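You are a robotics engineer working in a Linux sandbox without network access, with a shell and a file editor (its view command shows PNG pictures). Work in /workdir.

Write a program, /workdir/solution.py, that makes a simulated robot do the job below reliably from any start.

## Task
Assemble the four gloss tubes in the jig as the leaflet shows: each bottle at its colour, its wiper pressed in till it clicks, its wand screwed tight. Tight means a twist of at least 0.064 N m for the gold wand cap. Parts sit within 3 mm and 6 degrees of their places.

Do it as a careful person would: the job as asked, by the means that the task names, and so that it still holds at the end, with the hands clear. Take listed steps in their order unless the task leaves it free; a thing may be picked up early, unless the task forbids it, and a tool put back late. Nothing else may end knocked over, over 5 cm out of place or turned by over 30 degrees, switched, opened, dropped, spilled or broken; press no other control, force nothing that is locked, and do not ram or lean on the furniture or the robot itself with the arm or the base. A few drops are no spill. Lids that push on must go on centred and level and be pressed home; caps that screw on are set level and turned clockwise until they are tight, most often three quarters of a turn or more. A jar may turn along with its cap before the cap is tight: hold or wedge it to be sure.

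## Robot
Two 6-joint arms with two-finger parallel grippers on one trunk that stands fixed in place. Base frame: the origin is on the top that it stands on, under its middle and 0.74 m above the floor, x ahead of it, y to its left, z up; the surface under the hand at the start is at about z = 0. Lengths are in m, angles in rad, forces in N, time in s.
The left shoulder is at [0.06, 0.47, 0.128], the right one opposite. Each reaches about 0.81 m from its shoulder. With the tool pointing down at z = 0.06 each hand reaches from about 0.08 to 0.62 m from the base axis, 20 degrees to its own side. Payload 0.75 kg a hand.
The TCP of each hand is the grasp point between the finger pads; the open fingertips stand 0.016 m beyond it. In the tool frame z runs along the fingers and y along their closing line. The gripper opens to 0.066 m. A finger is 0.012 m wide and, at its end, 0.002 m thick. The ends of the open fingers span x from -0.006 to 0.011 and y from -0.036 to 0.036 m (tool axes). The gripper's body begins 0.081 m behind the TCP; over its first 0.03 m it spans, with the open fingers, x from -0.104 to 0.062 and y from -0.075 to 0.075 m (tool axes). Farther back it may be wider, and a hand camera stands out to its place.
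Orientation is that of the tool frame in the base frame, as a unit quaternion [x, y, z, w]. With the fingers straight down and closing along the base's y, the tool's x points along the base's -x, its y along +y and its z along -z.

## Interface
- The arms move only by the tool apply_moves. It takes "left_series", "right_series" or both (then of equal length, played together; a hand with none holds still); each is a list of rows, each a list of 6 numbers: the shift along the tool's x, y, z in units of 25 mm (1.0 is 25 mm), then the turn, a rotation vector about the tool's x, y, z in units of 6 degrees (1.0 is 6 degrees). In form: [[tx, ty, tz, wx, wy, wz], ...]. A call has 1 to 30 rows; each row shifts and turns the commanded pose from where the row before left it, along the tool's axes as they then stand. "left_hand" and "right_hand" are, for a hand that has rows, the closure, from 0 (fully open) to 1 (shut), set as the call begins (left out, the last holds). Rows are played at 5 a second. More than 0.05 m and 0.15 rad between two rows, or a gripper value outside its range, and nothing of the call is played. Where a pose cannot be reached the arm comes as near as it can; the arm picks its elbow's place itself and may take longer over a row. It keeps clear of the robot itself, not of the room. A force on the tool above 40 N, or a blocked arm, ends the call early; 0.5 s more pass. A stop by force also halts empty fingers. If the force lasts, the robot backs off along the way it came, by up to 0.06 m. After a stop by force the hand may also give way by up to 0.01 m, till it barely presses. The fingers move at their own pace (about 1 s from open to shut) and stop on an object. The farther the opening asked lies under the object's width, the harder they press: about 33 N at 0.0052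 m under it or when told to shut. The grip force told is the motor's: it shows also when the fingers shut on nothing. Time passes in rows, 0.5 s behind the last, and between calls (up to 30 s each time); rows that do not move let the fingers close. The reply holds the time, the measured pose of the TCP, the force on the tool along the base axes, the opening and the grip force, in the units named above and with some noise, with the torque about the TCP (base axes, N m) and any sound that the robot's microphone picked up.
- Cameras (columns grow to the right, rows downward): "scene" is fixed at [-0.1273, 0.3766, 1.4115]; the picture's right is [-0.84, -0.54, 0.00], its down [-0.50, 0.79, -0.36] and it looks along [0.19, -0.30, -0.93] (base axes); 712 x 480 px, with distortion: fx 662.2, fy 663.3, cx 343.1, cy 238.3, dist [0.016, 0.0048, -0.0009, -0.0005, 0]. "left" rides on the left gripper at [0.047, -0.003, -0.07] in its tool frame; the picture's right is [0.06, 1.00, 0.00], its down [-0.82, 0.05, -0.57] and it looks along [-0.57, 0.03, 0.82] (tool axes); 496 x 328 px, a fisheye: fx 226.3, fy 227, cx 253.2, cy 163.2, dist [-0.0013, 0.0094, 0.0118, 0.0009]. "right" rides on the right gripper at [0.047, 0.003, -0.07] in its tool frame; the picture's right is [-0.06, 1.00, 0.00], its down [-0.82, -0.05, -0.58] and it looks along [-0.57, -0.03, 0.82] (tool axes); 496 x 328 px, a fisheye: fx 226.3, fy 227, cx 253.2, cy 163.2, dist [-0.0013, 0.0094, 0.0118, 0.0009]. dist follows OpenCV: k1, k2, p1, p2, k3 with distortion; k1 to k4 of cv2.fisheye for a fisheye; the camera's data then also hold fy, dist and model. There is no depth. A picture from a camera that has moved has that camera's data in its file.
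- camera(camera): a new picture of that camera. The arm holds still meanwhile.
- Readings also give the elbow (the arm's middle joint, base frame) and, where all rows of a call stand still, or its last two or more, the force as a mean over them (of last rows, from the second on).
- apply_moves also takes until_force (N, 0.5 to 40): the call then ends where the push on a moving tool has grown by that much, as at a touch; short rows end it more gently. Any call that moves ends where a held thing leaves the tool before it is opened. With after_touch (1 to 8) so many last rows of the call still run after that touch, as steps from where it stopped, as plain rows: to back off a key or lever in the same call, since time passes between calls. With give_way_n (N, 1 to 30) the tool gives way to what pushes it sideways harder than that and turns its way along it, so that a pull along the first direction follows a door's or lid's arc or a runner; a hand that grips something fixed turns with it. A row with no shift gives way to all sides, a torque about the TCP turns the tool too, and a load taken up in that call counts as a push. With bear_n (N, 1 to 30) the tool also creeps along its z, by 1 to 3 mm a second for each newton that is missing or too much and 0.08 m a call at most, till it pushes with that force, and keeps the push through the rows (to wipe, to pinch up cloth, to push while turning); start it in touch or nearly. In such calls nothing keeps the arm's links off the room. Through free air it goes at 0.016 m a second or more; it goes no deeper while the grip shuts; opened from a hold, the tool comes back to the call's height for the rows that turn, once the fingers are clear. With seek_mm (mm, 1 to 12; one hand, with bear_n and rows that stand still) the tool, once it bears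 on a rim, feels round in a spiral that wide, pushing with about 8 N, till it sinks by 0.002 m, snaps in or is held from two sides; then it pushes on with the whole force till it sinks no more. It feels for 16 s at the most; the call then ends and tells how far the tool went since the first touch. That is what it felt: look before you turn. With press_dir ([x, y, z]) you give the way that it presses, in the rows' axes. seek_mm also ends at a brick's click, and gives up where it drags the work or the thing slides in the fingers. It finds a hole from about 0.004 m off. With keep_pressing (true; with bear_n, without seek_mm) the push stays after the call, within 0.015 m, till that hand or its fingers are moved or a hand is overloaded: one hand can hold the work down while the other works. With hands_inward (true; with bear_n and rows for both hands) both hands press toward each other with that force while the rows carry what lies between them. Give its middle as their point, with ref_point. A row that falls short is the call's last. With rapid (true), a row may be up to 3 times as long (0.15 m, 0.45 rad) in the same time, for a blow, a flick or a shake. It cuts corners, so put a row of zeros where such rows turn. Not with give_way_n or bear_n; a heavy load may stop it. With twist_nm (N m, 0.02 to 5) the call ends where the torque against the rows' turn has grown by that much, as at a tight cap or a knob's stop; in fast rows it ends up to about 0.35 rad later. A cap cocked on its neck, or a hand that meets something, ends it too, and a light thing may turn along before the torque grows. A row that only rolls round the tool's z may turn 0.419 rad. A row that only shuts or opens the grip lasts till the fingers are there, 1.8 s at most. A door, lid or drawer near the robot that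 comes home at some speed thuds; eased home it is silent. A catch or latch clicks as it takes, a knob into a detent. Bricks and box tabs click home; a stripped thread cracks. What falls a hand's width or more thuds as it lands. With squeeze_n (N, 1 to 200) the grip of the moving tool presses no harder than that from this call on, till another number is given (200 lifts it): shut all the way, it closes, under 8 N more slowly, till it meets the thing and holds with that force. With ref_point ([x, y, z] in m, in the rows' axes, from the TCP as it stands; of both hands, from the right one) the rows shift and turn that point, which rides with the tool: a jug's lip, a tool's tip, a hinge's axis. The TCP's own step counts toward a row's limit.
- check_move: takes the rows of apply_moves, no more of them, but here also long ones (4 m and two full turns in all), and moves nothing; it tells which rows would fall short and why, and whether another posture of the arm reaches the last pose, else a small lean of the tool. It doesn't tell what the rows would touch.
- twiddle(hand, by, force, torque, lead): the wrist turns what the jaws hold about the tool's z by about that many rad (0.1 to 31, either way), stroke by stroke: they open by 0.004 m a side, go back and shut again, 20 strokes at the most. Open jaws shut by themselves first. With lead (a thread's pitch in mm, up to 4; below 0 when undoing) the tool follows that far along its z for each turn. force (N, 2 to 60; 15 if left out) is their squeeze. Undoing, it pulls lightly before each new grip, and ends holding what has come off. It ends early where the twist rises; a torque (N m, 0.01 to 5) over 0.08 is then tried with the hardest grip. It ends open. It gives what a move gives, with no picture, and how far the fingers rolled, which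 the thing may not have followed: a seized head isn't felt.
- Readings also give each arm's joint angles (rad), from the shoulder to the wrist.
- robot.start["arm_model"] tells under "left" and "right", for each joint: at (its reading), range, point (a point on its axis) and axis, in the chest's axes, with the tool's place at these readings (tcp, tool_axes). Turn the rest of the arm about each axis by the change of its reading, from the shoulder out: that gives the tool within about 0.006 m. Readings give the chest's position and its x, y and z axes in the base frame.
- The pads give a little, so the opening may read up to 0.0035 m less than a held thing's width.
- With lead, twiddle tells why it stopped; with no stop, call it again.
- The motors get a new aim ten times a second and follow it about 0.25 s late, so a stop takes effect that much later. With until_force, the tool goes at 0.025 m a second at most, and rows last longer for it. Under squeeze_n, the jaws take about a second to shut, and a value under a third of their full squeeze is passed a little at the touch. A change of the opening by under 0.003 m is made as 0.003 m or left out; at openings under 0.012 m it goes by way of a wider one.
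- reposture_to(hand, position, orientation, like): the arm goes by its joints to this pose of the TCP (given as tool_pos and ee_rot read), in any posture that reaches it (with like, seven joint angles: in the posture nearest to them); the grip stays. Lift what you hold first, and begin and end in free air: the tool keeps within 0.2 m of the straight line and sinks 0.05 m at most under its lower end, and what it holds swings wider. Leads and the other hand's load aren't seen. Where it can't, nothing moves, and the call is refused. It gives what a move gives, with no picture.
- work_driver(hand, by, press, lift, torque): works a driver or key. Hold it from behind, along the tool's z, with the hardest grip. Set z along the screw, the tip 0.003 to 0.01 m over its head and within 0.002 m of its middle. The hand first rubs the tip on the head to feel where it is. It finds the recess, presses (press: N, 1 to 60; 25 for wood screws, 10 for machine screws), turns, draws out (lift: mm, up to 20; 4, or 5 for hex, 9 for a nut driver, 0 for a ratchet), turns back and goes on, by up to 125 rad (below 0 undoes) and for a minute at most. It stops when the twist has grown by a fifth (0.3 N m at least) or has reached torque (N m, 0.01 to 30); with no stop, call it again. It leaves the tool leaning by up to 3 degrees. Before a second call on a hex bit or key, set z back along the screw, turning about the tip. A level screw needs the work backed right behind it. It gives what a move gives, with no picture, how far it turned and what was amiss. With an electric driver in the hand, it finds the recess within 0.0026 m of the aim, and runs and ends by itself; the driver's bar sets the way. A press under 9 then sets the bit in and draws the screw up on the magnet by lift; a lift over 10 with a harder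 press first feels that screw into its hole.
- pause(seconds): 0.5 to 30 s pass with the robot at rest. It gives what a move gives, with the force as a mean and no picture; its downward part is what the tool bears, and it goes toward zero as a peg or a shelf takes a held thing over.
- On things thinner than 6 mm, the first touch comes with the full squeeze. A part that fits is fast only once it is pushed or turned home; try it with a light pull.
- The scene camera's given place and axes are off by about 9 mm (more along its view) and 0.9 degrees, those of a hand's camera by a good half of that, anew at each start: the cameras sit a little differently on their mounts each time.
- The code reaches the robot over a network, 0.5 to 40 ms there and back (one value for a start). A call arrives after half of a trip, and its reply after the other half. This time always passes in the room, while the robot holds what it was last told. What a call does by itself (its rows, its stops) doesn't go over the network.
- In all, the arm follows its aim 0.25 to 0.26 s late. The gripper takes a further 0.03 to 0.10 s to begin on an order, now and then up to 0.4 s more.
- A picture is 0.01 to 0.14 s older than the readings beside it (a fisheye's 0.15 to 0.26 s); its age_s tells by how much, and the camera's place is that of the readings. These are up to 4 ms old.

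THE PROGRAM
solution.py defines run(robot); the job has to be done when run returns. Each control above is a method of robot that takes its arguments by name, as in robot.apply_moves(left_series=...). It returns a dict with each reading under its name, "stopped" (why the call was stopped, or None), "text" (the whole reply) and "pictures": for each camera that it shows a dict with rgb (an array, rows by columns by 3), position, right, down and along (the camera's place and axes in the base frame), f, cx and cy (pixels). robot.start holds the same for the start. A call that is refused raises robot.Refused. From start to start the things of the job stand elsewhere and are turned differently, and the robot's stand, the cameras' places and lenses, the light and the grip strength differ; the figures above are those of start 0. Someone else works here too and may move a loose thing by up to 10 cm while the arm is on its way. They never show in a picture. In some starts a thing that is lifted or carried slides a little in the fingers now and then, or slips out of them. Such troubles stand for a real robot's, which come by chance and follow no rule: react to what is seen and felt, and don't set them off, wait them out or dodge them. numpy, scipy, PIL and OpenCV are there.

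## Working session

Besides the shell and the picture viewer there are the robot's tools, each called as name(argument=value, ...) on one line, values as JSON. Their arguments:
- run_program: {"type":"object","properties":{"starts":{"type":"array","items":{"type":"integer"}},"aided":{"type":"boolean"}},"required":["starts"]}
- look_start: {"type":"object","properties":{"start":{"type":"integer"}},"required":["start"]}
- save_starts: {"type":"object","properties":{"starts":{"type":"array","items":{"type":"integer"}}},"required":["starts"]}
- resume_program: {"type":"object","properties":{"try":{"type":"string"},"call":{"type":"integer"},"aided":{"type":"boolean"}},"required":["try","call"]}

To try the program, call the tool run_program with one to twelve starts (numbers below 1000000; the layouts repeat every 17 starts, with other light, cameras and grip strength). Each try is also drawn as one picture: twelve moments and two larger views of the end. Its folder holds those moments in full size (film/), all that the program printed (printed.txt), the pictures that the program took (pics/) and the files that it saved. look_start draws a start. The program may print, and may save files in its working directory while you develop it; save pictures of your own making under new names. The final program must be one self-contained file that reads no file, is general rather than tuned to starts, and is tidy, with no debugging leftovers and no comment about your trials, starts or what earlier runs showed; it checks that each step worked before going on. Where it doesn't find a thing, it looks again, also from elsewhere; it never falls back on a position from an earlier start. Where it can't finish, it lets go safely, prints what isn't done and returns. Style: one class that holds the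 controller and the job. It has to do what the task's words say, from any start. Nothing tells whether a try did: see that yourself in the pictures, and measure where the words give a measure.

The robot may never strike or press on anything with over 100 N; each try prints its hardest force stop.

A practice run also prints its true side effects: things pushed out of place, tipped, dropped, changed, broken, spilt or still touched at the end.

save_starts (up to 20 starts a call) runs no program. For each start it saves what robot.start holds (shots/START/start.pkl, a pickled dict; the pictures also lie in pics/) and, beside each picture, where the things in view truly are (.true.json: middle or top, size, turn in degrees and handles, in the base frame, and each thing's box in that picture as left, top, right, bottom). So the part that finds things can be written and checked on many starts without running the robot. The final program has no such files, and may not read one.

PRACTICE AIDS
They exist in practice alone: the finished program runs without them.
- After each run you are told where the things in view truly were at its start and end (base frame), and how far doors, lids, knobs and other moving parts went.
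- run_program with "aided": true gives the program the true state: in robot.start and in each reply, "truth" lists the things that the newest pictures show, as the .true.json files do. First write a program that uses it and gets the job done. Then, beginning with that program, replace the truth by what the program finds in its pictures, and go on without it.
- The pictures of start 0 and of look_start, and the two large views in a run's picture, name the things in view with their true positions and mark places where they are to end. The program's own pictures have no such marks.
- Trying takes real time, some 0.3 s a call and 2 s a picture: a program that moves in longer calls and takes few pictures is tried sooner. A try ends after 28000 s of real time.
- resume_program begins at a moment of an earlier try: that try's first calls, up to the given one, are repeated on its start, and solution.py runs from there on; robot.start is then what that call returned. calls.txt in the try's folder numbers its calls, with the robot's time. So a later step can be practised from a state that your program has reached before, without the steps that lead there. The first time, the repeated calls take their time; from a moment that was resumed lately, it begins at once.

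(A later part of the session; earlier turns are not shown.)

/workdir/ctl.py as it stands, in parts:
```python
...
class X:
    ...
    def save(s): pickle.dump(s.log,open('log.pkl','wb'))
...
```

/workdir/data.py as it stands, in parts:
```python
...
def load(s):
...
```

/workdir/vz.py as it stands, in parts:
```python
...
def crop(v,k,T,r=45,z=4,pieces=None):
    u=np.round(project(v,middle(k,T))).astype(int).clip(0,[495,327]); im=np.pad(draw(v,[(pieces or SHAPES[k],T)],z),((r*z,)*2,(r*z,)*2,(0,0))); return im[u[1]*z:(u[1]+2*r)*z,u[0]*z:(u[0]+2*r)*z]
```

run_program(starts=[123,124,125,126,127,128,129,130,131,132], aided=false)

```text
start 123: the program ran to its end; ended at 1311 s after 982 calls; force stops 0; side effects: none; picture: runs/033_start123/film.png
truly, at the start (base frame, m): capping jig middle [0.268, 0.073, 0.017], turned -90.0 degrees; pink gloss bottle middle [0.354, 0.208, 0.037], turned 33.0 degrees; red gloss bottle middle [0.18, 0.392, 0.037], turned 62.0 degrees; orange gloss bottle middle [0.123, 0.296, 0.037], turned -2.0 degrees; purple gloss bottle middle [0.326, 0.357, 0.043], turned -88.0 degrees; neck wiper middle [0.16, -0.066, 0.006], turned 81.0 degrees; gold wand cap middle [0.283, -0.095, 0.011], turned 157.0 degrees; neck wiper middle [0.237, -0.2, 0.014], turned -176.0 degrees; gold wand cap middle [0.307, -0.365, 0.01], turned 144.0 degrees; neck wiper middle [0.152, -0.314, 0.006], turned 133.0 degrees; gold wand cap middle [0.371, -0.161, 0.011], turned -13.0 degrees; neck wiper middle [0.154, -0.234, 0.006], turned -95.0 degrees; gold wand cap middle [0.38, -0.336, 0.011], turned -95.0 degrees; gloss tube leaflet middle [0.539, 0.033, 0.133], turned -92.0 degrees; wand rack middle [0.288, -0.198, 0.034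], turned -90.0 degrees; bottle board middle [0.295, 0.324, 0.008], turned -88.0 degrees
truly, at the end (base frame, m): capping jig middle [0.268, 0.073, 0.017], turned -90.0 degrees; pink gloss bottle middle [0.276, 0.16, 0.047], turned 0.0 degrees; red gloss bottle middle [0.276, 0.102, 0.047], turned 90.0 degrees; orange gloss bottle middle [0.276, 0.044, 0.047], turned 0.0 degrees; purple gloss bottle middle [0.276, -0.014, 0.047], turned 179.0 degrees; gold wand cap middle [0.276, 0.16, 0.061], turned 146.0 degrees; gold wand cap middle [0.276, -0.014, 0.061], turned -152.0 degrees; gold wand cap middle [0.276, 0.102, 0.061], turned -144.0 degrees; gold wand cap middle [0.276, 0.044, 0.061], turned -157.0 degrees; bottle board middle [0.295, 0.324, 0.008], turned -88.0 degrees; wand rack middle [0.288, -0.198, 0.034], turned -90.0 degrees; black hose plug middle [0.421, -0.407, 0.007], turned 0.0 degrees; blue air hose middle [0.443, 0.441, 0.004]; black air hose middle [0.443, -0.295, 0.004]; black hose plug middle [0.465, -0.407, 0.007], turned 0.0 degrees; blue hose plug middle [0.421, 0.552, 0.007], turned 180.0 degrees
Setback: the wiper is not between the fingers
The purple tube is finished.
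The orange tube is finished.
The red tube is finished.
The pink tube is finished.

start 124: the program ran to its end; ended at 1270 s after 948 calls; force stops 0; side effects: none; picture: runs/033_start124/film.png
truly, at the start (base frame, m): capping jig middle [0.218, 0.023, 0.017], turned -90.0 degrees; pink gloss bottle middle [0.331, 0.189, 0.037], turned -1.0 degrees; red gloss bottle middle [0.192, 0.301, 0.043], turned -83.0 degrees; orange gloss bottle middle [0.199, 0.238, 0.043], turned -83.0 degrees; purple gloss bottle middle [0.255, 0.309, 0.043], turned -83.0 degrees; neck wiper middle [0.133, -0.107, 0.006], turned 71.0 degrees; gold wand cap middle [0.372, -0.242, 0.011], turned 112.0 degrees; gold wand cap middle [0.294, 0.096, 0.011], turned -30.0 degrees; neck wiper middle [0.108, -0.276, 0.006], turned -105.0 degrees; gold wand cap middle [0.368, -0.093, 0.011], turned 30.0 degrees; gloss tube leaflet middle [0.482, 0.017, 0.133], turned -85.0 degrees; black air hose middle [0.393, -0.345, 0.004]; black air hose middle [0.478, -0.345, 0.004]; wand rack middle [0.214, -0.248, 0.034], turned -91.0 degrees; black hose plug middle [0.371, -0.457, 0.007], turned 0.0 degrees; black hose plug middle [0.415, -0.457, 0.007], turned 0.0 degrees
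truly, at the end (base frame, m): capping jig middle [0.218, 0.023, 0.017], turned -90.0 degrees; pink gloss bottle middle [0.226, 0.11, 0.047], turned -1.0 degrees; red gloss bottle middle [0.226, 0.052, 0.047], turned -90.0 degrees; orange gloss bottle middle [0.226, -0.006, 0.047], turned -91.0 degrees; purple gloss bottle middle [0.226, -0.064, 0.047], turned 179.0 degrees; gold wand cap middle [0.226, 0.11, 0.061], turned -84.0 degrees; gold wand cap middle [0.226, 0.052, 0.061], turned 54.0 degrees; gold wand cap middle [0.226, -0.006, 0.061], turned 160.0 degrees; gold wand cap middle [0.226, -0.064, 0.061], turned 68.0 degrees; wand rack middle [0.214, -0.248, 0.034], turned -91.0 degrees; bottle board middle [0.227, 0.274, 0.008], turned -83.0 degrees; blue air hose middle [0.393, 0.391, 0.004]; black air hose middle [0.393, -0.345, 0.004]; black hose plug middle [0.371, -0.457, 0.007], turned 0.0 degrees; blue hose plug middle [0.371, 0.502, 0.007], turned 180.0 degrees; black hose plug middle [0.415, -0.457, 0.007], turned 0.0 degrees
Setback: the wiper is not between the fingers
The purple tube is finished.
The orange tube is finished.
The red tube is finished.
The pink tube is finished.

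start 125: the program ran to its end; ended at 1228 s after 957 calls; force stops 0; side effects: none; picture: runs/033_start125/film.png
truly, at the start (base frame, m): capping jig middle [0.268, 0.073, 0.017], turned -90.0 degrees; pink gloss bottle middle [0.349, 0.194, 0.037], turned -95.0 degrees; red gloss bottle middle [0.256, 0.344, 0.043], turned -90.0 degrees; orange gloss bottle middle [0.122, 0.272, 0.037], turned 74.0 degrees; purple gloss bottle middle [0.32, 0.344, 0.043], turned -90.0 degrees; neck wiper middle [0.199, -0.134, 0.006], turned 152.0 degrees; gold wand cap middle [0.357, -0.347, 0.01], turned -25.0 degrees; neck wiper middle [0.253, -0.172, 0.014], turned -90.0 degrees; gold wand cap middle [0.268, -0.069, 0.01], turned 171.0 degrees; neck wiper middle [0.234, -0.253, 0.014], turned -32.0 degrees; gold wand cap middle [0.355, 0.11, 0.011], turned -30.0 degrees; neck wiper middle [0.25, -0.289, 0.014], turned 85.0 degrees; gold wand cap middle [0.284, -0.123, 0.019], turned 37.0 degrees; wand rack middle [0.288, -0.198, 0.034], turned -90.0 degrees; black air hose middle [0.443, -0.295, 0.004]; gloss tube leaflet middle [0.524, 0.062, 0.133], turned -99.0 degrees
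truly, at the end (base frame, m): capping jig middle [0.268, 0.073, 0.017], turned -90.0 degrees; pink gloss bottle middle [0.276, 0.16, 0.047], turned -91.0 degrees; red gloss bottle middle [0.276, 0.102, 0.047], turned -90.0 degrees; orange gloss bottle middle [0.276, 0.044, 0.047], turned 89.0 degrees; purple gloss bottle middle [0.276, -0.014, 0.047], turned 179.0 degrees; gold wand cap middle [0.276, 0.102, 0.061], turned -158.0 degrees; gold wand cap middle [0.276, 0.16, 0.061], turned -176.0 degrees; gold wand cap middle [0.276, 0.044, 0.061], turned -144.0 degrees; gold wand cap middle [0.276, -0.014, 0.061], turned -124.0 degrees; bottle board middle [0.287, 0.312, 0.008], turned -89.0 degrees; wand rack middle [0.288, -0.199, 0.034], turned -90.0 degrees; black hose plug middle [0.421, -0.407, 0.007], turned 0.0 degrees; blue air hose middle [0.443, 0.441, 0.004]; black air hose middle [0.443, -0.295, 0.004]; black hose plug middle [0.465, -0.407, 0.007], turned 0.0 degrees; blue hose plug middle [0.421, 0.552, 0.007], turned 180.0 degrees
The purple tube is finished.
The orange tube is finished.
The red tube is finished.
The pink tube is finished.

start 126: the program ran to its end; ended at 1224 s after 989 calls; force stops 0; side effects: none; picture: runs/033_start126/film.png
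truly, at the start (base frame, m): capping jig middle [0.318, 0.023, 0.017], turned -90.0 degrees; pink gloss bottle middle [0.395, 0.222, 0.043], turned -73.0 degrees; red gloss bottle middle [0.156, 0.335, 0.037], turned 28.0 degrees; orange gloss bottle middle [0.186, 0.165, 0.037], turned -43.0 degrees; purple gloss bottle middle [0.377, 0.283, 0.043], turned -73.0 degrees; neck wiper middle [0.14, -0.13, 0.006], turned -100.0 degrees; gold wand cap middle [0.421, -0.313, 0.011], turned 146.0 degrees; neck wiper middle [0.281, -0.204, 0.014], turned -171.0 degrees; gold wand cap middle [0.33, -0.386, 0.011], turned -66.0 degrees; neck wiper middle [0.165, -0.381, 0.006], turned -64.0 degrees; gold wand cap middle [0.415, -0.349, 0.011], turned 138.0 degrees; neck wiper middle [0.215, -0.284, 0.006], turned 53.0 degrees; gold wand cap middle [0.378, -0.04, 0.011], turned 144.0 degrees; wand rack middle [0.338, -0.248, 0.034], turned -90.0 degrees; gloss tube leaflet middle [0.573, 0.047, 0.133], turned -89.0 degrees; bottle board middle [0.355, 0.243, 0.008], turned -73.0 degrees
truly, at the end (base frame, m): capping jig middle [0.318, 0.023, 0.017], turned -90.0 degrees; pink gloss bottle middle [0.326, 0.11, 0.047], turned -91.0 degrees; red gloss bottle middle [0.326, 0.052, 0.047], turned -91.0 degrees; orange gloss bottle middle [0.326, -0.006, 0.047], turned -91.0 degrees; purple gloss bottle middle [0.326, -0.064, 0.047], turned -91.0 degrees; gold wand cap middle [0.326, -0.006, 0.061], turned 169.0 degrees; gold wand cap middle [0.326, 0.11, 0.061], turned -160.0 degrees; gold wand cap middle [0.326, 0.052, 0.061], turned 49.0 degrees; gold wand cap middle [0.326, -0.064, 0.061], turned 139.0 degrees; wand rack middle [0.338, -0.248, 0.034], turned -90.0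 degrees; bottle board middle [0.354, 0.243, 0.008], turned -73.0 degrees; black hose plug middle [0.471, -0.457, 0.007], turned 0.0 degrees; blue air hose middle [0.493, 0.391, 0.004]; black air hose middle [0.493, -0.345, 0.004]; black hose plug middle [0.515, -0.457, 0.007], turned 0.0 degrees; black hose plug middle [0.556, -0.457, 0.007], turned 0.0 degrees
Setback: the purple bottle has slid in the fingers
The purple tube is finished.
The orange tube is finished.
The red tube is finished.
The pink tube is finished.

start 127: the program ran to its end; ended at 1210 s after 940 calls; force stops 0; side effects: none; picture: runs/033_start127/film.png
truly, at the start (base frame, m): capping jig middle [0.268, 0.073, 0.017], turned -90.0 degrees; pink gloss bottle middle [0.372, 0.205, 0.037], turned -28.0 degrees; red gloss bottle middle [0.243, 0.341, 0.043], turned -79.0 degrees; orange gloss bottle middle [0.255, 0.279, 0.043], turned -79.0 degrees; purple gloss bottle middle [0.306, 0.354, 0.043], turned -79.0 degrees; neck wiper middle [0.153, -0.05, 0.006], turned -153.0 degrees; gold wand cap middle [0.405, -0.131, 0.011], turned -120.0 degrees; neck wiper middle [0.123, -0.318, 0.006], turned 58.0 degrees; gold wand cap middle [0.319, -0.313, 0.011], turned 89.0 degrees; neck wiper middle [0.154, -0.242, 0.006], turned -12.0 degrees; gold wand cap middle [0.379, 0.114, 0.01], turned 17.0 degrees; neck wiper middle [0.215, -0.276, 0.006], turned 87.0 degrees; gold wand cap middle [0.418, -0.054, 0.01], turned -82.0 degrees; wand rack middle [0.288, -0.198, 0.034], turned -90.0 degrees; gloss tube leaflet middle [0.538, 0.086, 0.133], turned -85.0 degrees; bottle board middle [0.281, 0.316, 0.008], turned -79.0 degrees
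truly, at the end (base frame, m): capping jig middle [0.268, 0.073, 0.017], turned -90.0 degrees; pink gloss bottle middle [0.276, 0.16, 0.047], turned -90.0 degrees; red gloss bottle middle [0.276, 0.102, 0.047], turned -91.0 degrees; orange gloss bottle middle [0.276, 0.044, 0.047], turned -91.0 degrees; purple gloss bottle middle [0.276, -0.014, 0.047], turned -180.0 degrees; gold wand cap middle [0.276, 0.044, 0.061], turned -55.0 degrees; gold wand cap middle [0.276, 0.102, 0.061], turned -158.0 degrees; gold wand cap middle [0.276, 0.16, 0.061], turned -159.0 degrees; gold wand cap middle [0.276, -0.014, 0.061], turned 151.0 degrees; bottle board middle [0.28, 0.317, 0.008], turned -79.0 degrees; wand rack middle [0.289, -0.198, 0.034], turned -90.0 degrees; black hose plug middle [0.421, -0.407, 0.007], turned 0.0 degrees; blue air hose middle [0.443, 0.44, 0.004]; black air hose middle [0.443, -0.295, 0.004]; black hose plug middle [0.465, -0.407, 0.007], turned 0.0 degrees; black hose plug middle [0.506, -0.407, 0.007], turned 0.0 degrees
The purple tube is finished.
The orange tube is finished.
The red tube is finished.
The pink tube is finished.

start 128: the program ran to its end; ended at 1314 s after 993 calls; force stops 0; side effects: none; picture: runs/033_start128/film.png
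truly, at the start (base frame, m): capping jig middle [0.168, 0.073, 0.017], turned -90.0 degrees; pink gloss bottle middle [0.22, 0.28, 0.043], turned -90.0 degrees; red gloss bottle middle [-0.038, 0.302, 0.037], turned 1.0 degrees; orange gloss bottle middle [0.053, 0.178, 0.037], turned -14.0 degrees; purple gloss bottle middle [0.22, 0.344, 0.043], turned -90.0 degrees; neck wiper middle [0.182, -0.149, 0.014], turned 81.0 degrees; gold wand cap middle [0.163, -0.257, 0.019], turned 144.0 degrees; neck wiper middle [0.087, -0.291, 0.006], turned 141.0 degrees; gold wand cap middle [0.284, -0.312, 0.011], turned -129.0 degrees; neck wiper middle [0.119, -0.333, 0.006], turned -160.0 degrees; gold wand cap middle [0.294, -0.1, 0.011], turned -28.0 degrees; neck wiper middle [0.019, -0.282, 0.006], turned -144.0 degrees; gold wand cap middle [0.317, -0.194, 0.011], turned 74.0 degrees; blue air hose middle [0.428, 0.44, 0.004]; black air hose middle [0.343, -0.295, 0.004]; blue air hose middle [0.343, 0.44, 0.004]
truly, at the end (base frame, m): capping jig middle [0.168, 0.073, 0.017], turned -90.0 degrees; pink gloss bottle middle [0.176, 0.16, 0.047], turned -90.0 degrees; red gloss bottle middle [0.176, 0.102, 0.047], turned -1.0 degrees; orange gloss bottle middle [0.176, 0.044, 0.047], turned -1.0 degrees; purple gloss bottle middle [0.176, -0.014, 0.047], turned -90.0 degrees; gold wand cap middle [0.176, 0.16, 0.061], turned -172.0 degrees; gold wand cap middle [0.176, 0.102, 0.061], turned -31.0 degrees; gold wand cap middle [0.176, -0.014, 0.061], turned 80.0 degrees; gold wand cap middle [0.176, 0.044, 0.061], turned 66.0 degrees; black hose plug middle [0.321, -0.407, 0.007], turned 0.0 degrees; bottle board middle [0.187, 0.312, 0.008], turned -89.0 degrees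; black air hose middle [0.343, -0.295, 0.004]; blue air hose middle [0.343, 0.44, 0.004]; black hose plug middle [0.365, -0.407, 0.007], turned 0.0 degrees; wand rack middle [0.176, -0.2, 0.034], turned -88.0 degrees; black hose plug middle [0.406, -0.407, 0.007], turned 0.0 degrees
Setback: the wiper doesn't show straight in the pink tube
The purple tube is finished.
The orange tube is finished.
The red tube is finished.
The pink tube is finished.

start 129: the program ran to its end; ended at 1189 s after 914 calls; force stops 0; side effects: none; picture: runs/033_start129/film.png
truly, at the start (base frame, m): capping jig middle [0.318, 0.023, 0.017], turned -90.0 degrees; pink gloss bottle middle [0.445, 0.148, 0.037], turned -85.0 degrees; red gloss bottle middle [0.306, 0.294, 0.043], turned -90.0 degrees; orange gloss bottle middle [0.306, 0.23, 0.043], turned -90.0 degrees; purple gloss bottle middle [0.37, 0.294, 0.043], turned -90.0 degrees; neck wiper middle [0.235, -0.181, 0.006], turned 16.0 degrees; gold wand cap middle [0.341, -0.142, 0.011], turned -33.0 degrees; neck wiper middle [0.191, -0.357, 0.006], turned -24.0 degrees; gold wand cap middle [0.445, -0.219, 0.01], turned 177.0 degrees; neck wiper middle [0.21, -0.225, 0.006], turned -49.0 degrees; gold wand cap middle [0.463, -0.304, 0.011], turned 79.0 degrees; neck wiper middle [0.205, -0.32, 0.006], turned 56.0 degrees; gold wand cap middle [0.427, -0.111, 0.01], turned 100.0 degrees; wand rack middle [0.338, -0.248, 0.034], turned -90.0 degrees; bottle board middle [0.338, 0.262, 0.008], turned -90.0 degrees; gloss tube leaflet middle [0.588, 0.063, 0.133], turned -90.0 degrees
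truly, at the end (base frame, m): capping jig middle [0.318, 0.023, 0.017], turned -90.0 degrees; pink gloss bottle middle [0.326, 0.11, 0.047], turned -91.0 degrees; red gloss bottle middle [0.326, 0.052, 0.047], turned -91.0 degrees; orange gloss bottle middle [0.326, -0.006, 0.047], turned -91.0 degrees; purple gloss bottle middle [0.326, -0.064, 0.047], turned 179.0 degrees; gold wand cap middle [0.326, 0.11, 0.061], turned -129.0 degrees; gold wand cap middle [0.326, -0.006, 0.061], turned 179.0 degrees; gold wand cap middle [0.326, -0.064, 0.061], turned 67.0 degrees; gold wand cap middle [0.326, 0.052, 0.061], turned -151.0 degrees; wand rack middle [0.338, -0.249, 0.034], turned -90.0 degrees; bottle board middle [0.337, 0.262, 0.008], turned -90.0 degrees; blue air hose middle [0.493, 0.391, 0.004]; black hose plug middle [0.471, -0.457, 0.007], turned 0.0 degrees; black air hose middle [0.493, -0.345, 0.004]; blue hose plug middle [0.471, 0.502, 0.007], turned 180.0 degrees; black hose plug middle [0.515, -0.457, 0.007], turned 0.0 degrees
Setback: the wiper is not where it was
The purple tube is finished.
The orange tube is finished.
The red tube is finished.
The pink tube is finished.

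start 130: the program ran to its end; ended at 1168 s after 872 calls; force stops 0; side effects: none; picture: runs/033_start130/film.png
truly, at the start (base frame, m): capping jig middle [0.168, 0.073, 0.017], turned -90.0 degrees; pink gloss bottle middle [0.223, 0.282, 0.043], turned -87.0 degrees; red gloss bottle middle [-0.056, 0.32, 0.037], turned -115.0 degrees; orange gloss bottle middle [0.069, 0.208, 0.037], turned 131.0 degrees; purple gloss bottle middle [0.219, 0.346, 0.043], turned -87.0 degrees; gold wand cap middle [0.111, 0.175, 0.01], turned 47.0 degrees; neck wiper middle [0.153, -0.172, 0.014], turned -90.0 degrees; gold wand cap middle [0.34, -0.247, 0.011], turned 28.0 degrees; neck wiper middle [0.068, -0.185, 0.006], turned 71.0 degrees; gold wand cap middle [0.087, -0.11, 0.01], turned -12.0 degrees; neck wiper middle [0.064, -0.294, 0.006], turned -155.0 degrees; gold wand cap middle [0.214, -0.352, 0.01], turned -4.0 degrees; gloss tube leaflet middle [0.431, 0.089, 0.133], turned -85.0 degrees; wand rack middle [0.188, -0.198, 0.034], turned -90.0 degrees; black air hose middle [0.343, -0.295, 0.004]; black air hose middle [0.428, -0.295, 0.004]
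truly, at the end (base frame, m): capping jig middle [0.168, 0.073, 0.017], turned -90.0 degrees; pink gloss bottle middle [0.176, 0.16, 0.047], turned -91.0 degrees; red gloss bottle middle [0.176, 0.102, 0.047], turned -91.0 degrees; orange gloss bottle middle [0.176, 0.044, 0.047], turned 180.0 degrees; purple gloss bottle middle [0.176, -0.014, 0.047], turned -91.0 degrees; gold wand cap middle [0.176, -0.014, 0.061], turned 43.0 degrees; gold wand cap middle [0.176, 0.044, 0.061], turned -159.0 degrees; gold wand cap middle [0.176, 0.16, 0.061], turned -173.0 degrees; gold wand cap middle [0.176, 0.102, 0.061], turned -46.0 degrees; bottle board middle [0.188, 0.312, 0.008], turned -87.0 degrees; black hose plug middle [0.321, -0.407, 0.007], turned 0.0 degrees; blue air hose middle [0.343, 0.441, 0.004]; black air hose middle [0.343, -0.295, 0.004]; black hose plug middle [0.365, -0.407, 0.007], turned 0.0 degrees; wand rack middle [0.188, -0.199, 0.034], turned -90.0 degrees; black hose plug middle [0.406, -0.407, 0.007], turned 0.0 degrees
The purple tube is finished.
The orange tube is finished.
The red tube is finished.
The pink tube is finished.

start 131: the program ran to its end; ended at 1196 s after 905 calls; force stops 0; side effects: none; picture: runs/033_start131/film.png
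truly, at the start (base frame, m): capping jig middle [0.268, 0.023, 0.017], turned -90.0 degrees; pink gloss bottle middle [0.347, 0.118, 0.037], turned 178.0 degrees; red gloss bottle middle [0.256, 0.294, 0.043], turned -90.0 degrees; orange gloss bottle middle [0.145, 0.072, 0.037], turned 76.0 degrees; purple gloss bottle middle [0.32, 0.294, 0.043], turned -90.0 degrees; neck wiper middle [0.278, -0.201, 0.014], turned 88.0 degrees; gold wand cap middle [0.274, -0.116, 0.011], turned 99.0 degrees; neck wiper middle [0.236, -0.258, 0.014], turned 33.0 degrees; gold wand cap middle [0.356, -0.315, 0.011], turned -6.0 degrees; neck wiper middle [0.18, -0.279, 0.006], turned -133.0 degrees; gold wand cap middle [0.352, -0.379, 0.01], turned 18.0 degrees; neck wiper middle [0.264, -0.338, 0.014], turned 77.0 degrees; gold wand cap middle [0.182, -0.161, 0.01], turned -128.0 degrees; wand rack middle [0.288, -0.248, 0.034], turned -90.0 degrees; black air hose middle [0.443, -0.345, 0.004]; black hose plug middle [0.421, -0.457, 0.007], turned 0.0 degrees
truly, at the end (base frame, m): capping jig middle [0.268, 0.023, 0.017], turned -90.0 degrees; pink gloss bottle middle [0.276, 0.11, 0.047], turned 179.0 degrees; red gloss bottle middle [0.276, 0.052, 0.047], turned -90.0 degrees; orange gloss bottle middle [0.276, -0.006, 0.047], turned 89.0 degrees; purple gloss bottle middle [0.276, -0.064, 0.047], turned 179.0 degrees; gold wand cap middle [0.276, 0.052, 0.061], turned 95.0 degrees; gold wand cap middle [0.276, 0.11, 0.061], turned -128.0 degrees; gold wand cap middle [0.276, -0.006, 0.061], turned -130.0 degrees; gold wand cap middle [0.276, -0.064, 0.061], turned -150.0 degrees; wand rack middle [0.288, -0.248, 0.034], turned -90.0 degrees; bottle board middle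 [0.288, 0.262, 0.008], turned -90.0 degrees; blue air hose middle [0.443, 0.39, 0.004]; black air hose middle [0.443, -0.345, 0.004]; black hose plug middle [0.421, -0.457, 0.007], turned 0.0 degrees; blue hose plug middle [0.421, 0.502, 0.007], turned 180.0 degrees; black hose plug middle [0.465, -0.457, 0.007], turned 0.0 degrees
The purple tube is finished.
The orange tube is finished.
The red tube is finished.
The pink tube is finished.

start 132: the program ran to its end; ended at 1257 s after 929 calls; force stops 0; side effects: none; picture: runs/033_start132/film.png
truly, at the start (base frame, m): capping jig middle [0.218, 0.023, 0.017], turned -90.0 degrees; pink gloss bottle middle [0.308, 0.246, 0.043], turned -54.0 degrees; red gloss bottle middle [0.01, 0.299, 0.037], turned -157.0 degrees; orange gloss bottle middle [0.07, 0.191, 0.037], turned -175.0 degrees; purple gloss bottle middle [0.271, 0.298, 0.043], turned -54.0 degrees; neck wiper middle [0.041, -0.155, 0.006], turned -134.0 degrees; gold wand cap middle [0.308, -0.265, 0.01], turned 99.0 degrees; neck wiper middle [0.123, -0.278, 0.006], turned -175.0 degrees; gold wand cap middle [0.281, -0.026, 0.01], turned -118.0 degrees; neck wiper middle [0.08, -0.325, 0.006], turned -18.0 degrees; gold wand cap middle [0.288, -0.409, 0.011], turned -88.0 degrees; neck wiper middle [0.144, -0.33, 0.006], turned 175.0 degrees; gold wand cap middle [0.193, -0.119, 0.011], turned 101.0 degrees; blue hose plug middle [0.415, 0.502, 0.007], turned -180.0 degrees; blue hose plug middle [0.371, 0.502, 0.007], turned 180.0 degrees; blue hose plug middle [0.456, 0.502, 0.007], turned 180.0 degrees
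truly, at the end (base frame, m): capping jig middle [0.218, 0.023, 0.017], turned -90.0 degrees; pink gloss bottle middle [0.226, 0.11, 0.047], turned -91.0 degrees; red gloss bottle middle [0.226, 0.052, 0.047], turned 179.0 degrees; orange gloss bottle middle [0.226, -0.006, 0.047], turned 179.0 degrees; purple gloss bottle middle [0.226, -0.064, 0.047], turned -91.0 degrees; gold wand cap middle [0.226, 0.11, 0.061], turned -161.0 degrees; gold wand cap middle [0.226, -0.064, 0.061], turned 57.0 degrees; gold wand cap middle [0.226, -0.006, 0.061], turned -128.0 degrees; gold wand cap middle [0.226, 0.052, 0.061], turned 34.0 degrees; wand rack middle [0.238, -0.248, 0.034], turned -90.0 degrees; bottle board middle [0.263, 0.254, 0.008], turned -54.0 degrees; blue air hose middle [0.393, 0.391, 0.004]; black air hose middle [0.393, -0.345, 0.004]; black hose plug middle [0.371, -0.457, 0.007], turned 0.0 degrees; blue hose plug middle [0.371, 0.502, 0.007], turned 180.0 degrees; black hose plug middle [0.415, -0.457, 0.007], turned 0.0 degrees
The purple tube is finished.
The orange tube is finished.
The red tube is finished.
The pink tube is finished.
```

```bash
cd /workdir && ls runs/033_start123 | head -20 && head -5 runs/033_start123/calls.txt | cut -c1-300 && for s in 123 124 125 126 127 128 129 130 131 132; do echo -n "$s: "; grep -ci click runs/033_start$s/calls.txt | tr '\n' ' '; grep -ci thud runs/033_start$s/calls.txt | tr '\n' ' '; grep -ci crack runs/033_start$s/calls.txt | tr '\n' ' '; grep -c twiddle runs/033_start$s/calls.txt; done; cat b4.py | head -40
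```

```text
calls.txt
film
film.png
pics
printed.txt
solution.py
1 1.8 s apply_moves
2 4.2 s apply_moves
3 6.1 s apply_moves
4 7.1 s pause
5 7.1 s camera
123: 0 0 0 0
124: 0 0 0 0
125: 0 0 0 0
126: 0 0 0 0
127: 0 0 0 0
128: 0 0 0 0
129: 0 0 0 0
130: 0 0 0 0
131: 0 0 0 0
132: 0 0 0 0
import glob,pickle,re,numpy as np
from core import *
np.set_printoptions(precision=2,suppress=True,linewidth=220)
rows=[]
def cap(log,c,colour):
    T=log[c][2]['truth']; b=[t for t in T if colour in t['name']][0]
    k=min((t for t in T if 'wand cap' in t['name']),key=lambda t:norm(np.subtract(t['centre'],b['centre'])[:2]))
    return k['yaw']-b['yaw'],k['centre'][2],k['foot_top_z'][1]
for d in sorted(glob.glob('runs/030_start*')):
    log=pickle.load(open(d+'/log.pkl','rb')); lines=open(d+'/dev.txt').read().split('\n')
    cur=None
    for l in lines:
        p=l.split()
        if len(p)<4: continue
        if p[3]=='screw': cur=dict(run=d[5:],colour=p[4],rolls=[],shut=[],fr=[])
        if cur and p[3]=='see_tube' and not cur['shut']: cur['first']=int(p[0])
        if cur and p[3]=='roll':
            cur['rolls'].append((int(p[0]),float(p[4])))
            if p[4]=='0.05': cur['fr'].append(int(p[0]))
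        if cur and p[3]=='fingers' and p[4]=='0': cur['shut'].append(int(p[0]))
        if cur and p[3]=='cap_is_down':
            R=[c for c,a in cur['rolls'] if c>cur['shut'][-1]]
            hand='left' if 'left_series' in log[R[-1]][1] else 'right'
            g=lambda c,k:np.array(log[c][2][hand+k])
            fr=np.array([g(c,'_moment')[2] for c in cur['fr']])
            tw=np.array([g(c,'_moment')[2] for c in R])-fr.mean()
            st=[a for c,a in cur['rolls'] if c>cur['shut'][-1]]
            try: a,b=cap(log,cur['first'],cur['colour']),cap(log,int(p[0]),cur['colour'])
            except Exception: cur=None; continue
            tot=(a[0]-b[0]+180)%360-180+720
            rows.append((tot,cur['run'],cur['colour'],hand,fr.mean(),fr.std(),tw[-7:],st[-7:],a[2],b[2]))
            cur=None
rows.sort(key=lambda r:r[0]); pickle.dump(rows,open('tw.pkl','wb'))
for r in rows: print(r[0],r[1][:3]+r[1][9:],r[2][:3],r[3][0],'fr %.2f+-%.2f'%r[4:6],r[6],''.join('.' if s==.1 else 'o' for s in r[7]),r[8],r[9])
print(len(rows),np.unique([r[0] for r in rows],return_counts=True))
```

View /workdir/runs/033_start128/film.png

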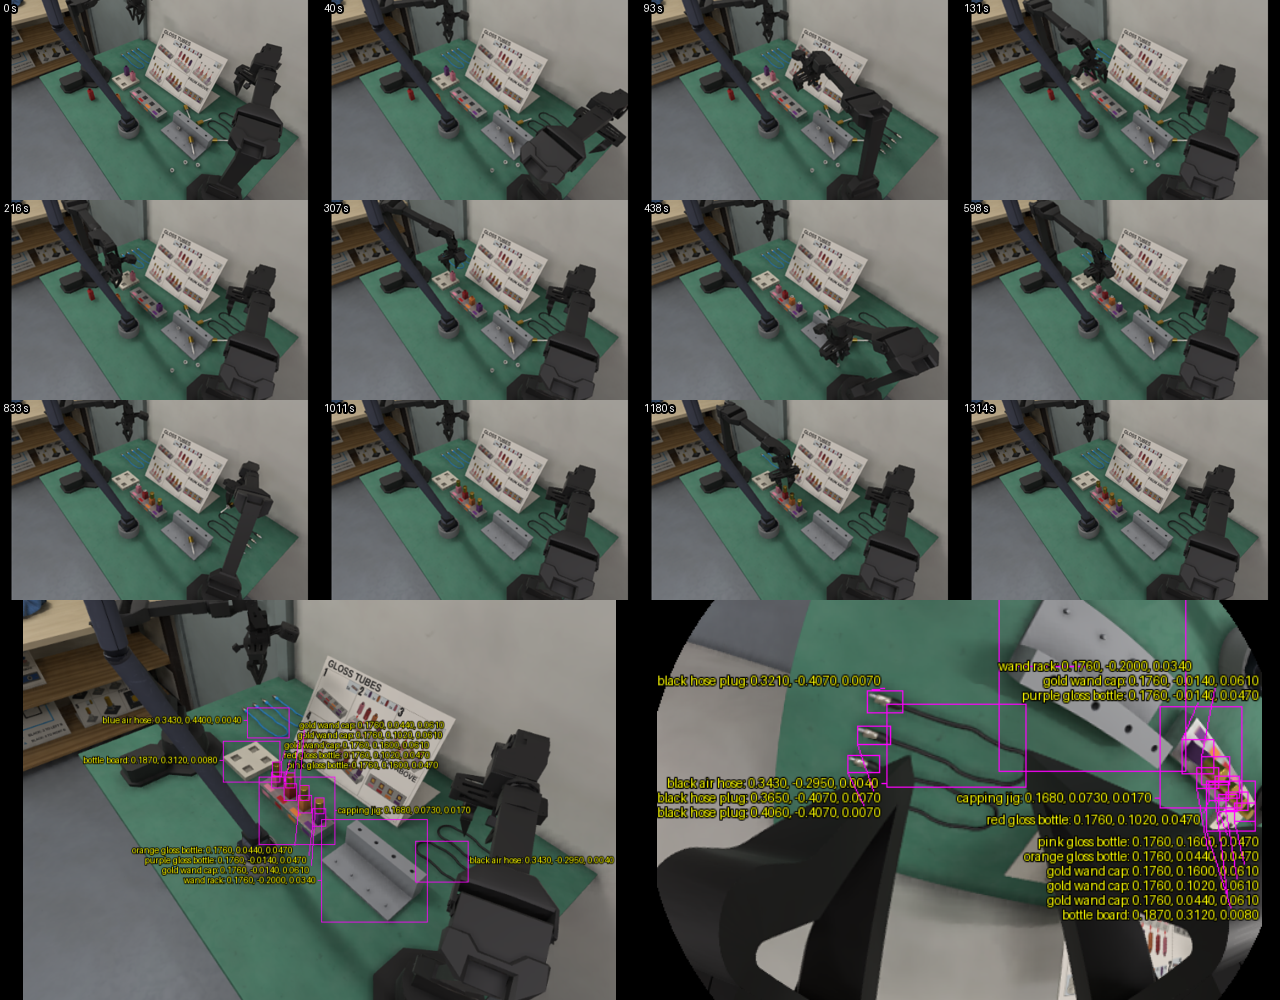

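```bash
cd /workdir && sed -n 1600,1810p solution.py
```

```text
        rises = np.linspace(way.way_in[-1] + 7 * MM, way.entry + 45 * MM, 5)
        for hand, arm in self.arms.items():
            held = arm.held
            if held and (held.kind != kind or held.doubts or self.best_release(hand, [seat], rises) is None):
                self.put_down(hand)
        hand = next((hand for hand, arm in self.arms.items() if arm.held), None)
        if hand is None:
            self.fetch(kind, seat, rises)
            return
        held = self.arms[hand].held
        self.park(OTHER[hand])

        def release(stay):
            tool = self.best_release(hand, [seat], rises, stay)
            if tool is None:
                held.doubts += 1
                raise Setback("the %s has slid in the fingers" % NAMES[kind])
            return tool

        if kind == "wand" or self.tries:  # a wand's white stem hardly shows against the jig
            self.travel(hand, self.before_mat(hand, raised(release(0.1), rises[-1])))
            if not self.see_in_hand(self.look(hand), before_mat=True):
                held.doubts += 1
                raise Setback("the %s doesn't show clearly in the fingers" % NAMES[kind])
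        self.travel(hand, self.posture(hand, raised(release(0.1), rises[-1])))
        for looks in range(4):
            view = self.look(hand)
            if not self.see_in_hand(view) and self.tries < 2:
                raise Setback("the %s may have slid in the fingers" % NAMES[kind])
            seat = self.see_tube(view, colour) @ pose(height * UP)
            tool, tip = release(3), self.tip(hand)
            if looks and norm(self.miss(hand, tool, tip)[:2]) < 3 * MM:
                break
            self.go_over(hand, tool, way.entry + 10 * MM, tip, slack=(1.5 * MM, 2 * MM))
        clicks = self.clicks
        if not self.lower(hand, tool, way):
            held.doubts += 1
            raise Setback("the %s doesn't go in" % NAMES[kind])
        self.let_go(hand, way.clear + 20 * MM)
        self.set_stage(colour, WIPER_HOME if kind == "wiper" and self.clicks > clicks else stage)
        self.check_tube(self.look(hand), colour)

    def come_down_on(self, colour, height, point, opening):
        """Brings the better placed hand over a tube. Gives the hand, and its pose with a point of it at a height."""
        def options(foot):
            return foot @ pose(height * UP) @ yaws(15) @ pose(R=TOOL_DOWN) @ pose(-point)

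        rises = np.array([4, 10, 40]) * MM
        hand, ways = min(((hand, self.approaches(hand, options(self.foot(colour)), rises, opening)) for hand in SIDE),
                         key=lambda pair: pair[1].cost.min())
        if np.isinf(ways.cost.min()):
            raise Setback("no hand gets straight over the %s tube" % colour)
        i = np.argmin(ways.cost + self.random.uniform(0, self.tries, len(ways.cost)))
        self.park(OTHER[hand])
        self.travel(hand, ways.tops[i], 40 * MM)
        foot = self.check_tube(self.look(hand), colour)
        self.go_over(hand, options(foot)[i], 20 * MM, point, slack=(1.5 * MM, 2 * MM))
        return hand, options(self.see_tube(self.look(hand), colour))[i]

    def press(self, colour):
        """Pushes a wiper's flange down with both fingertips until it clicks."""
        hand, tool = self.come_down_on(colour, seat_height(colour, WIPER_IN) + WIPER_TOP, PAD, 10 * MM)
        self.fingers(hand, 9.5 * MM)
        self.go_over(hand, tool, 5 * MM)
        clicks = self.clicks
        for depth in np.array([0, 6, 11, 15, 19, 23, 27, 31]) * MM:
            if not self.glide(hand, raised(tool, -depth), step=1, learn=False) or self.clicks > clicks:
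                break
        self.rise(hand, 40 * MM)
        if self.clicks == clicks:
            raise Setback("the %s tube's wiper didn't click" % colour)
        self.set_stage(colour, WIPER_HOME)

    def twist(self, hand):
        """The torque that resists a clockwise turn of the hand."""
        return self.reading[hand + "_moment"][2]

    def free_roll(self, hand, tool, opening):
        """The angles between which the hand can roll about a pose without touching anything."""
        rolls = np.arange(-2.8, 2.81, 0.1) + SIDE[hand] * self.posture(hand, tool)[5]
        blocked = self.clearance(hand, self.posture(hand, tool @ pose(R=turn(Z, rolls))), opening) <= MM
        return (rolls[blocked & (rolls < 0)].max(initial=rolls[0] - 0.1) + 0.1,
                rolls[blocked & (rolls > 0)].min(initial=rolls[-1] + 0.1) - 0.1)

    def screw(self, colour):
        """Turns a wand's cap clockwise, stroke by stroke, until the twist shows that it is tight."""
        opening, axis = 37 * MM, np.zeros(3)
        hand, tool = self.come_down_on(colour, seat_height(colour, WAND_IN) + CAP_TOP - MM, axis, opening)
        first, last = self.free_roll(hand, tool, opening)
        self.go_over(hand, tool, 0, axis)
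        begin, turned, tight, friction = self.joints(hand)[5], 0.0, False, []

        def angle():
            return SIDE[hand] * (begin - self.joints(hand)[5])

        def on_cap():
            return 18.8 * MM < self.opening(hand) < 24 * MM

        while not tight and turned < 7 * np.pi and last - first > 0.8:
            self.fingers(hand, opening)
            self.roll(hand, first - angle())
            for _ in range(2):
                self.roll(hand, 0.05)
                friction.append(self.twist(hand))
            sunk = min(turned, 4 * np.pi) * LEAD
            self.settle(hand, tool @ pose(sunk * UP, turn(Z, angle())), axis, (MM, 1.5 * MM), 3)
            self.fingers(hand, 0, squeeze_n=22 + 4 * min(self.tries, 4))  # they slip before the thread can strip
            twists = np.zeros(5)
            while not tight and angle() < last - 0.1 and on_cap():
                step = 0.1 if twists[-2:].max() > TIGHT_TWIST else min(last - angle(), 0.33)
                self.roll(hand, step, step * LEAD)
                turned += step
                twists = np.r_[twists[1:], self.twist(hand) - np.mean(friction)]
                tight = is_tight(twists)
            if not on_cap():
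                break
        if tight and turned < 2 * np.pi and not self.tries:  # so soon, it may sit cocked: take the stroke back
            self.roll(hand, first - angle(), (first - angle()) * LEAD)
            tight = False
        self.fingers(hand, opening)
        self.rise(hand, 45 * MM)
        if not tight:
            raise Setback("the %s tube's cap didn't come tight" % colour)
        self.set_stage(colour, TIGHT)
        if not self.cap_is_down(self.look(hand), colour):
            self.set_stage(colour, WAND_IN)
            raise Setback("the %s tube's cap isn't down" % colour)

    # ------------------------------------------------------------ the whole job

    def prepare(self):
        """Calibrates, and finds the furniture and the parts."""
        for hand in sorted(SIDE, key=lambda hand: -abs(self.tool(hand)[1, 3])):
            self.park(hand)
        self.calibrate(0.03 * bool(self.tries))
        self.hints = self.take_stock(self.views)
        if not all(thing.seen for thing in self.things if thing.kind in FURNITURE):
            self.look_everywhere()
        leaflet = self.things[FURNITURE.index("leaflet")]
        back = leaflet.pose[0, 3] + 0.14 if leaflet.seen else self.jig.pose[0, 3] + 0.4
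        self.fixtures = [*FIXTURES, wall(back / MM)]  # nothing behind the leaflet is known to be free

    def advance(self, colour):
        """Works on a tube until it is at its next stage."""
        stage = self.stages[colour]
        self.follow_hints()
        self.note_clutter()
        if not self.jig.seen:
            self.look_everywhere()
        if not self.jig.seen:
            raise Setback("the jig is not in sight")
        if stage in (WIPER_IN, WAND_IN):
            self.empty_hands()
            (self.press if stage == WIPER_IN else self.screw)(colour)
        for _ in range(5):
            if self.stages[colour] == stage:
                self.insert(colour)

    def empty_hands(self):
        for hand, arm in self.arms.items():
            if arm.held:
                self.put_down(hand)

    def recover(self):
        """After a setback: notes what has slipped from the fingers, and lifts the hands away from the work."""
        for hand, arm in self.arms.items():
            if arm.held:
                with contextlib.suppress(Setback):
                    self.feel_held(hand)
            lowest = place(self.tool(hand), [PAD, self.tip(hand)] if arm.held else [PAD])[:, 2].min()
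            if lowest < 0.12:
                self.rise(hand, 0.125 - lowest)

    def attempt(self, step, *arguments):
        """Runs a step, and tells whether it went without a setback."""
        try:
            step(*arguments)
            return True
        except (Setback, self.robot.Refused) as setback:
            print("Setback:", setback)
        with contextlib.suppress(Setback, self.robot.Refused):
            self.recover()
        return False

    def assemble(self):
        """Takes all the tubes through one stage after the other, as the leaflet does."""
        failures = collections.Counter()
        while pending := [(colour, stage) for colour, stage in self.stages.items()
                          if stage < TIGHT and failures[colour, stage] < PATIENCE]:
            colour, stage = min(pending, key=lambda step: (step[1], failures[step] // 3))
            self.tries = failures[colour, stage]
            self.attempt(self.advance, colour)
            failures[colour, stage] += self.stages[colour] <= stage

    def run(self):
        ready = False
        while not ready and self.tries < 3:
            ready = self.attempt(self.prepare)
            self.tries += 1
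        if ready:
            self.assemble()
            self.assemble()  # a part that was hidden or hemmed in may be free now that the others are gone
        self.attempt(self.empty_hands)
        for hand in SIDE:
            self.attempt(self.park, hand)
        for colour, stage in self.stages.items():
            print("The %s tube is %s." % (colour, "finished" if stage == TIGHT else "not finished: " + TO_DO[stage]))


def run(robot):
    GlossTubeJob(robot).run()
```

```bash
cd /workdir && OMP_NUM_THREADS=1 python3 - <<'E'
import pickle,glob
for d in sorted(glob.glob('runs/030_start111')):
    log=pickle.load(open(d+'/log.pkl','rb'))
    last=None
    for i,e in enumerate(log):
        try: T=e[2].get('truth')
        except Exception: continue
        for t in T or []:
            if 'rack' in t['name']:
                v=(tuple(round(x,3) for x in t['centre']),t['yaw'])
                if v!=last: print(d,i,v); last=v
E
ls runs/033_start128/pics | wc -l; ls runs/033_start128/pics | head -5; ls runs/033_start128/film; cat runs/033_start123/printed.txt
```

```text
runs/030_start111 0 ((0.176, -0.2, 0.034), -88.0)
254
000_left.json
000_left.png
000_right.json
000_right.png
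000_scene.json
00_0s.png
01_40s.png
02_93s.png
03_131s.png
04_216s.png
05_307s.png
06_438s.png
07_598s.png
08_833s.png
09_1011s.png
10_1180s.png
11_1314s.png
Setback: the wiper is not between the fingers
The purple tube is finished.
The orange tube is finished.
The red tube is finished.
The pink tube is finished.
```

```bash
cd /workdir && grep -n "not between the fingers\|not where it was\|show straight\|has slid in" solution.py; sed -n '/def take(/,/def put_down/p' solution.py | head -90; for s in 123 124; do ls runs/033_start$s/pics/*.png | xargs -n1 basename | tr '\n' ' '; echo; done
```

```text
1255:    def lose(self, thing, trouble="is not where it was"):
1389:                self.lose(part, "doesn't show straight in the %s tube" % colour)
1465:            self.lose(part, "is not between the fingers")
1616:                raise Setback("the %s has slid in the fingers" % NAMES[kind])
    def take(self, part, grasp):
        """Picks a part up, looking at it twice on the way down."""
        hand, way = grasp.hand, HANDLING[part.kind]
        self.park(OTHER[hand])
        self.travel(hand, grasp.top, grasp.hold.opening)
        view = self.look(hand)
        if not self.see_again(view, part):
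            self.lose(part)
        self.see_surroundings(view, part)
        takes = self.choices(hand, part.kind, part.pose, LIFT, ignore=part, stay=2)
        grasp = self.best_grasp(hand, part.kind, takes, grasp.leaves)
        if np.isinf(grasp.cost):
            raise Setback("there is no room to take the %s" % NAMES[part.kind])
        if abs(grasp.hold.opening - self.opening(hand)) > 3 * MM:
            self.fingers(hand, grasp.hold.opening)
        relative = inv(part.pose) @ grasp.tool
        aside = self.sidestep(hand, grasp.tool, np.linspace(way.clear, LIFT[-1], 5), grasp.hold.opening, part)
        self.go_over(hand, aside @ grasp.tool, way.clear + 3 * MM, slack=(1.5 * MM, 2 * MM))
        if not self.see_again(self.look(hand), part, (-2.5 * MM, 0, 2.5 * MM)):
            self.lose(part)
        caught = part.kind == "wiper" and middle(part.kind, part.pose)[2] > 79 * MM
        tool = raised(part.pose @ relative, 1.5 * MM * caught)  # the fingers must not take the bottle's neck along
        self.go_over(hand, tool, way.clear)
        arrived, short = self.glide(hand, tool, learn=False), -self.miss(hand, tool)[2]
        if not arrived or short > 5 * MM:
            raise Setback("the fingers met something beside the %s" % NAMES[part.kind])
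        self.settle(hand, raised(tool, short * (short > 2.5 * MM)), slack=(MM, 1.2 * MM), tries=2)
        self.relax(hand)
        self.fingers(hand, 0, squeeze_n=way.squeeze)
        width = self.opening(hand) + 0.85 * MM  # the pads give a little
        if abs(width - grasp.hold.width) > (2.05 + 0.8 * min(self.tries, 3)) * MM:
            self.fingers(hand, grasp.hold.opening)
            self.lose(part, "is not between the fingers")
        offset = self.miss(hand, part.pose @ relative, grasp.hold.point)[:3] @ tool[:3, :3]
        offset[Y] = 0  # the fingers centre it between them
        self.things = [thing for thing in self.things if thing is not part]
        self.arms[hand].held, part.hold, part.grip = part, grasp.hold, pose(offset) @ inv(grasp.hold.tool)
        part.doubts = int(caught)  # its tilt isn't known well enough to put it straight back
        self.rise(hand, LIFT[-1])
        self.feel_held(hand)

    def best_release(self, hand, places, rises, stay=0.1):
        """The best tool pose for leaving the held part in one of some poses, or None."""
        held = self.arms[hand].held
        if not places:
            return None
        tools = np.concatenate([T @ yaws(HANDLING[held.kind].step) @ inv(held.grip) for T in places])
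        cost = self.approaches(hand, tools, rises, (held.hold.opening, held.hold.width), stay=stay).cost
        cost += 3 * norm(tools[:, :3, 3] - self.tool(hand)[:3, 3], axis=1)
        return tools[np.argmin(cost)] if np.isfinite(cost.min()) else None

    def let_go(self, hand, rise):
        arm = self.arms[hand]
        self.relax(hand)
        self.feel_held(hand)
        self.fingers(hand, arm.held.hold.opening)
        part, arm.held = arm.held, None
        self.rise(hand, rise)
        return part

    def put_down(self, hand, places=None):
000_left.png 000_right.png 000_scene.png 006_left.png 009_left.png 013_left.png 016_left.png 020_left.png 023_left.png 027_left.png 030_left.png 035_right.png 039_right.png 042_right.png 046_right.png 049_right.png 053_right.png 056_right.png 060_right.png 064_right.png 067_right.png 071_right.png 075_right.png 078_right.png 082_right.png 085_right.png 090_left.png 094_left.png 097_left.png 101_left.png 1034_left.png 104_left.png 108_left.png 111_left.png 115_left.png 118_left.png 129_left.png 135_left.png 150_left.png 153_left.png 157_left.png 165_left.png 172_left.png 190_left.png 193_left.png 197_left.png 205_left.png 209_left.png 212_left.png 227_left.png 230_left.png 233_left.png 245_left.png 248_left.png 260_left.png 265_right.png 269_right.png 281_right.png 287_right.png 300_right.png 305_left.png 308_left.png 325_right.png 328_right.png 331_right.png 334_right.png 338_right.png 343_right.png 351_right.png 354_right.png 358_right.png 369_right.png 372_right.png 377_right.png 387_right.png 390_right.png 404_right.png 408_left.png 411_left.png 423_left.png 426_left.png 436_left.png 441_right.png 445_right.png 458_left.png 461_left.png 470_left.png 473_left.png 482_left.png 485_left.png 499_right.png 502_right.png 513_right.png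 517_right.png 521_right.png 534_right.png 537_right.png 541_right.png 549_right.png 561_right.png 565_right.png 574_right.png 577_right.png 580_right.png 593_right.png 597_right.png 600_right.png 612_right.png 622_right.png 625_right.png 634_right.png 637_right.png 642_right.png 657_right.png 662_right.png 665_right.png 676_right.png 687_right.png 693_right.png 701_right.png 704_right.png 710_right.png 728_right.png 731_right.png 738_right.png 807_right.png 811_left.png 814_left.png 886_left.png 889_left.png 892_left.png 960_left.png 963_left.png 966_left.png 
000_left.png 000_right.png 000_scene.png 006_left.png 009_left.png 013_left.png 016_left.png 020_left.png 023_left.png 027_left.png 030_left.png 035_right.png 039_right.png 042_right.png 046_right.png 049_right.png 053_right.png 056_right.png 060_right.png 064_right.png 067_right.png 071_right.png 075_right.png 078_right.png 082_right.png 085_right.png 090_left.png 094_left.png 097_left.png 1000_left.png 101_left.png 104_left.png 108_left.png 111_left.png 115_left.png 118_left.png 127_left.png 132_left.png 147_left.png 150_left.png 154_left.png 164_left.png 169_left.png 183_left.png 186_left.png 190_left.png 198_left.png 204_left.png 219_left.png 222_left.png 225_left.png 234_left.png 238_left.png 255_left.png 260_right.png 263_right.png 271_right.png 275_right.png 288_right.png 292_right.png 295_right.png 306_right.png 310_right.png 325_right.png 329_right.png 332_right.png 340_right.png 343_right.png 360_right.png 363_right.png 367_right.png 378_right.png 381_right.png 384_right.png 387_right.png 391_right.png 394_right.png 404_right.png 407_right.png 412_right.png 425_right.png 428_right.png 431_right.png 442_right.png 445_right.png 454_left.png 460_left.png 469_left.png 472_left.png 481_left.png 484_left.png 495_left.png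 498_left.png 501_left.png 519_left.png 523_right.png 526_right.png 537_right.png 540_right.png 545_right.png 560_right.png 565_left.png 568_left.png 579_left.png 588_left.png 592_left.png 604_left.png 607_left.png 610_left.png 627_left.png 631_right.png 635_right.png 645_right.png 655_left.png 659_left.png 670_left.png 673_left.png 677_left.png 693_left.png 697_right.png 700_right.png 772_right.png 775_right.png 780_right.png 849_right.png 853_left.png 857_left.png 928_left.png 931_left.png 934_left.png 
```

```bash
cd /workdir && cat > sheet33.py <<'E'
import sys,glob,os
from PIL import Image,ImageDraw
def sheet(s,lo,hi,out,cols=6,w=248,h=164):
    fs=sorted((int(os.path.basename(f).split('_')[0]),f) for f in glob.glob(f'runs/033_start{s}/pics/*.png'))
    fs=[x for x in fs if lo<=x[0]<=hi]
    im=Image.new('RGB',(cols*w,-(-len(fs)//cols)*h))
    for i,(n,f) in enumerate(fs):
        p=Image.open(f).convert('RGB').crop((124,90,372,254)); ImageDraw.Draw(p).text((2,2),os.path.basename(f)[:-4],fill=(255,255,0)); im.paste(p,((i%cols)*w,(i//cols)*h))
    im.save(out)
sheet(int(sys.argv[1]),int(sys.argv[2]),int(sys.argv[3]),sys.argv[4])
E
python3 sheet33.py 123 262 450 /tmp/s123.png; python3 sheet33.py 124 258 450 /tmp/s124.png
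```

```text
(no output)
```

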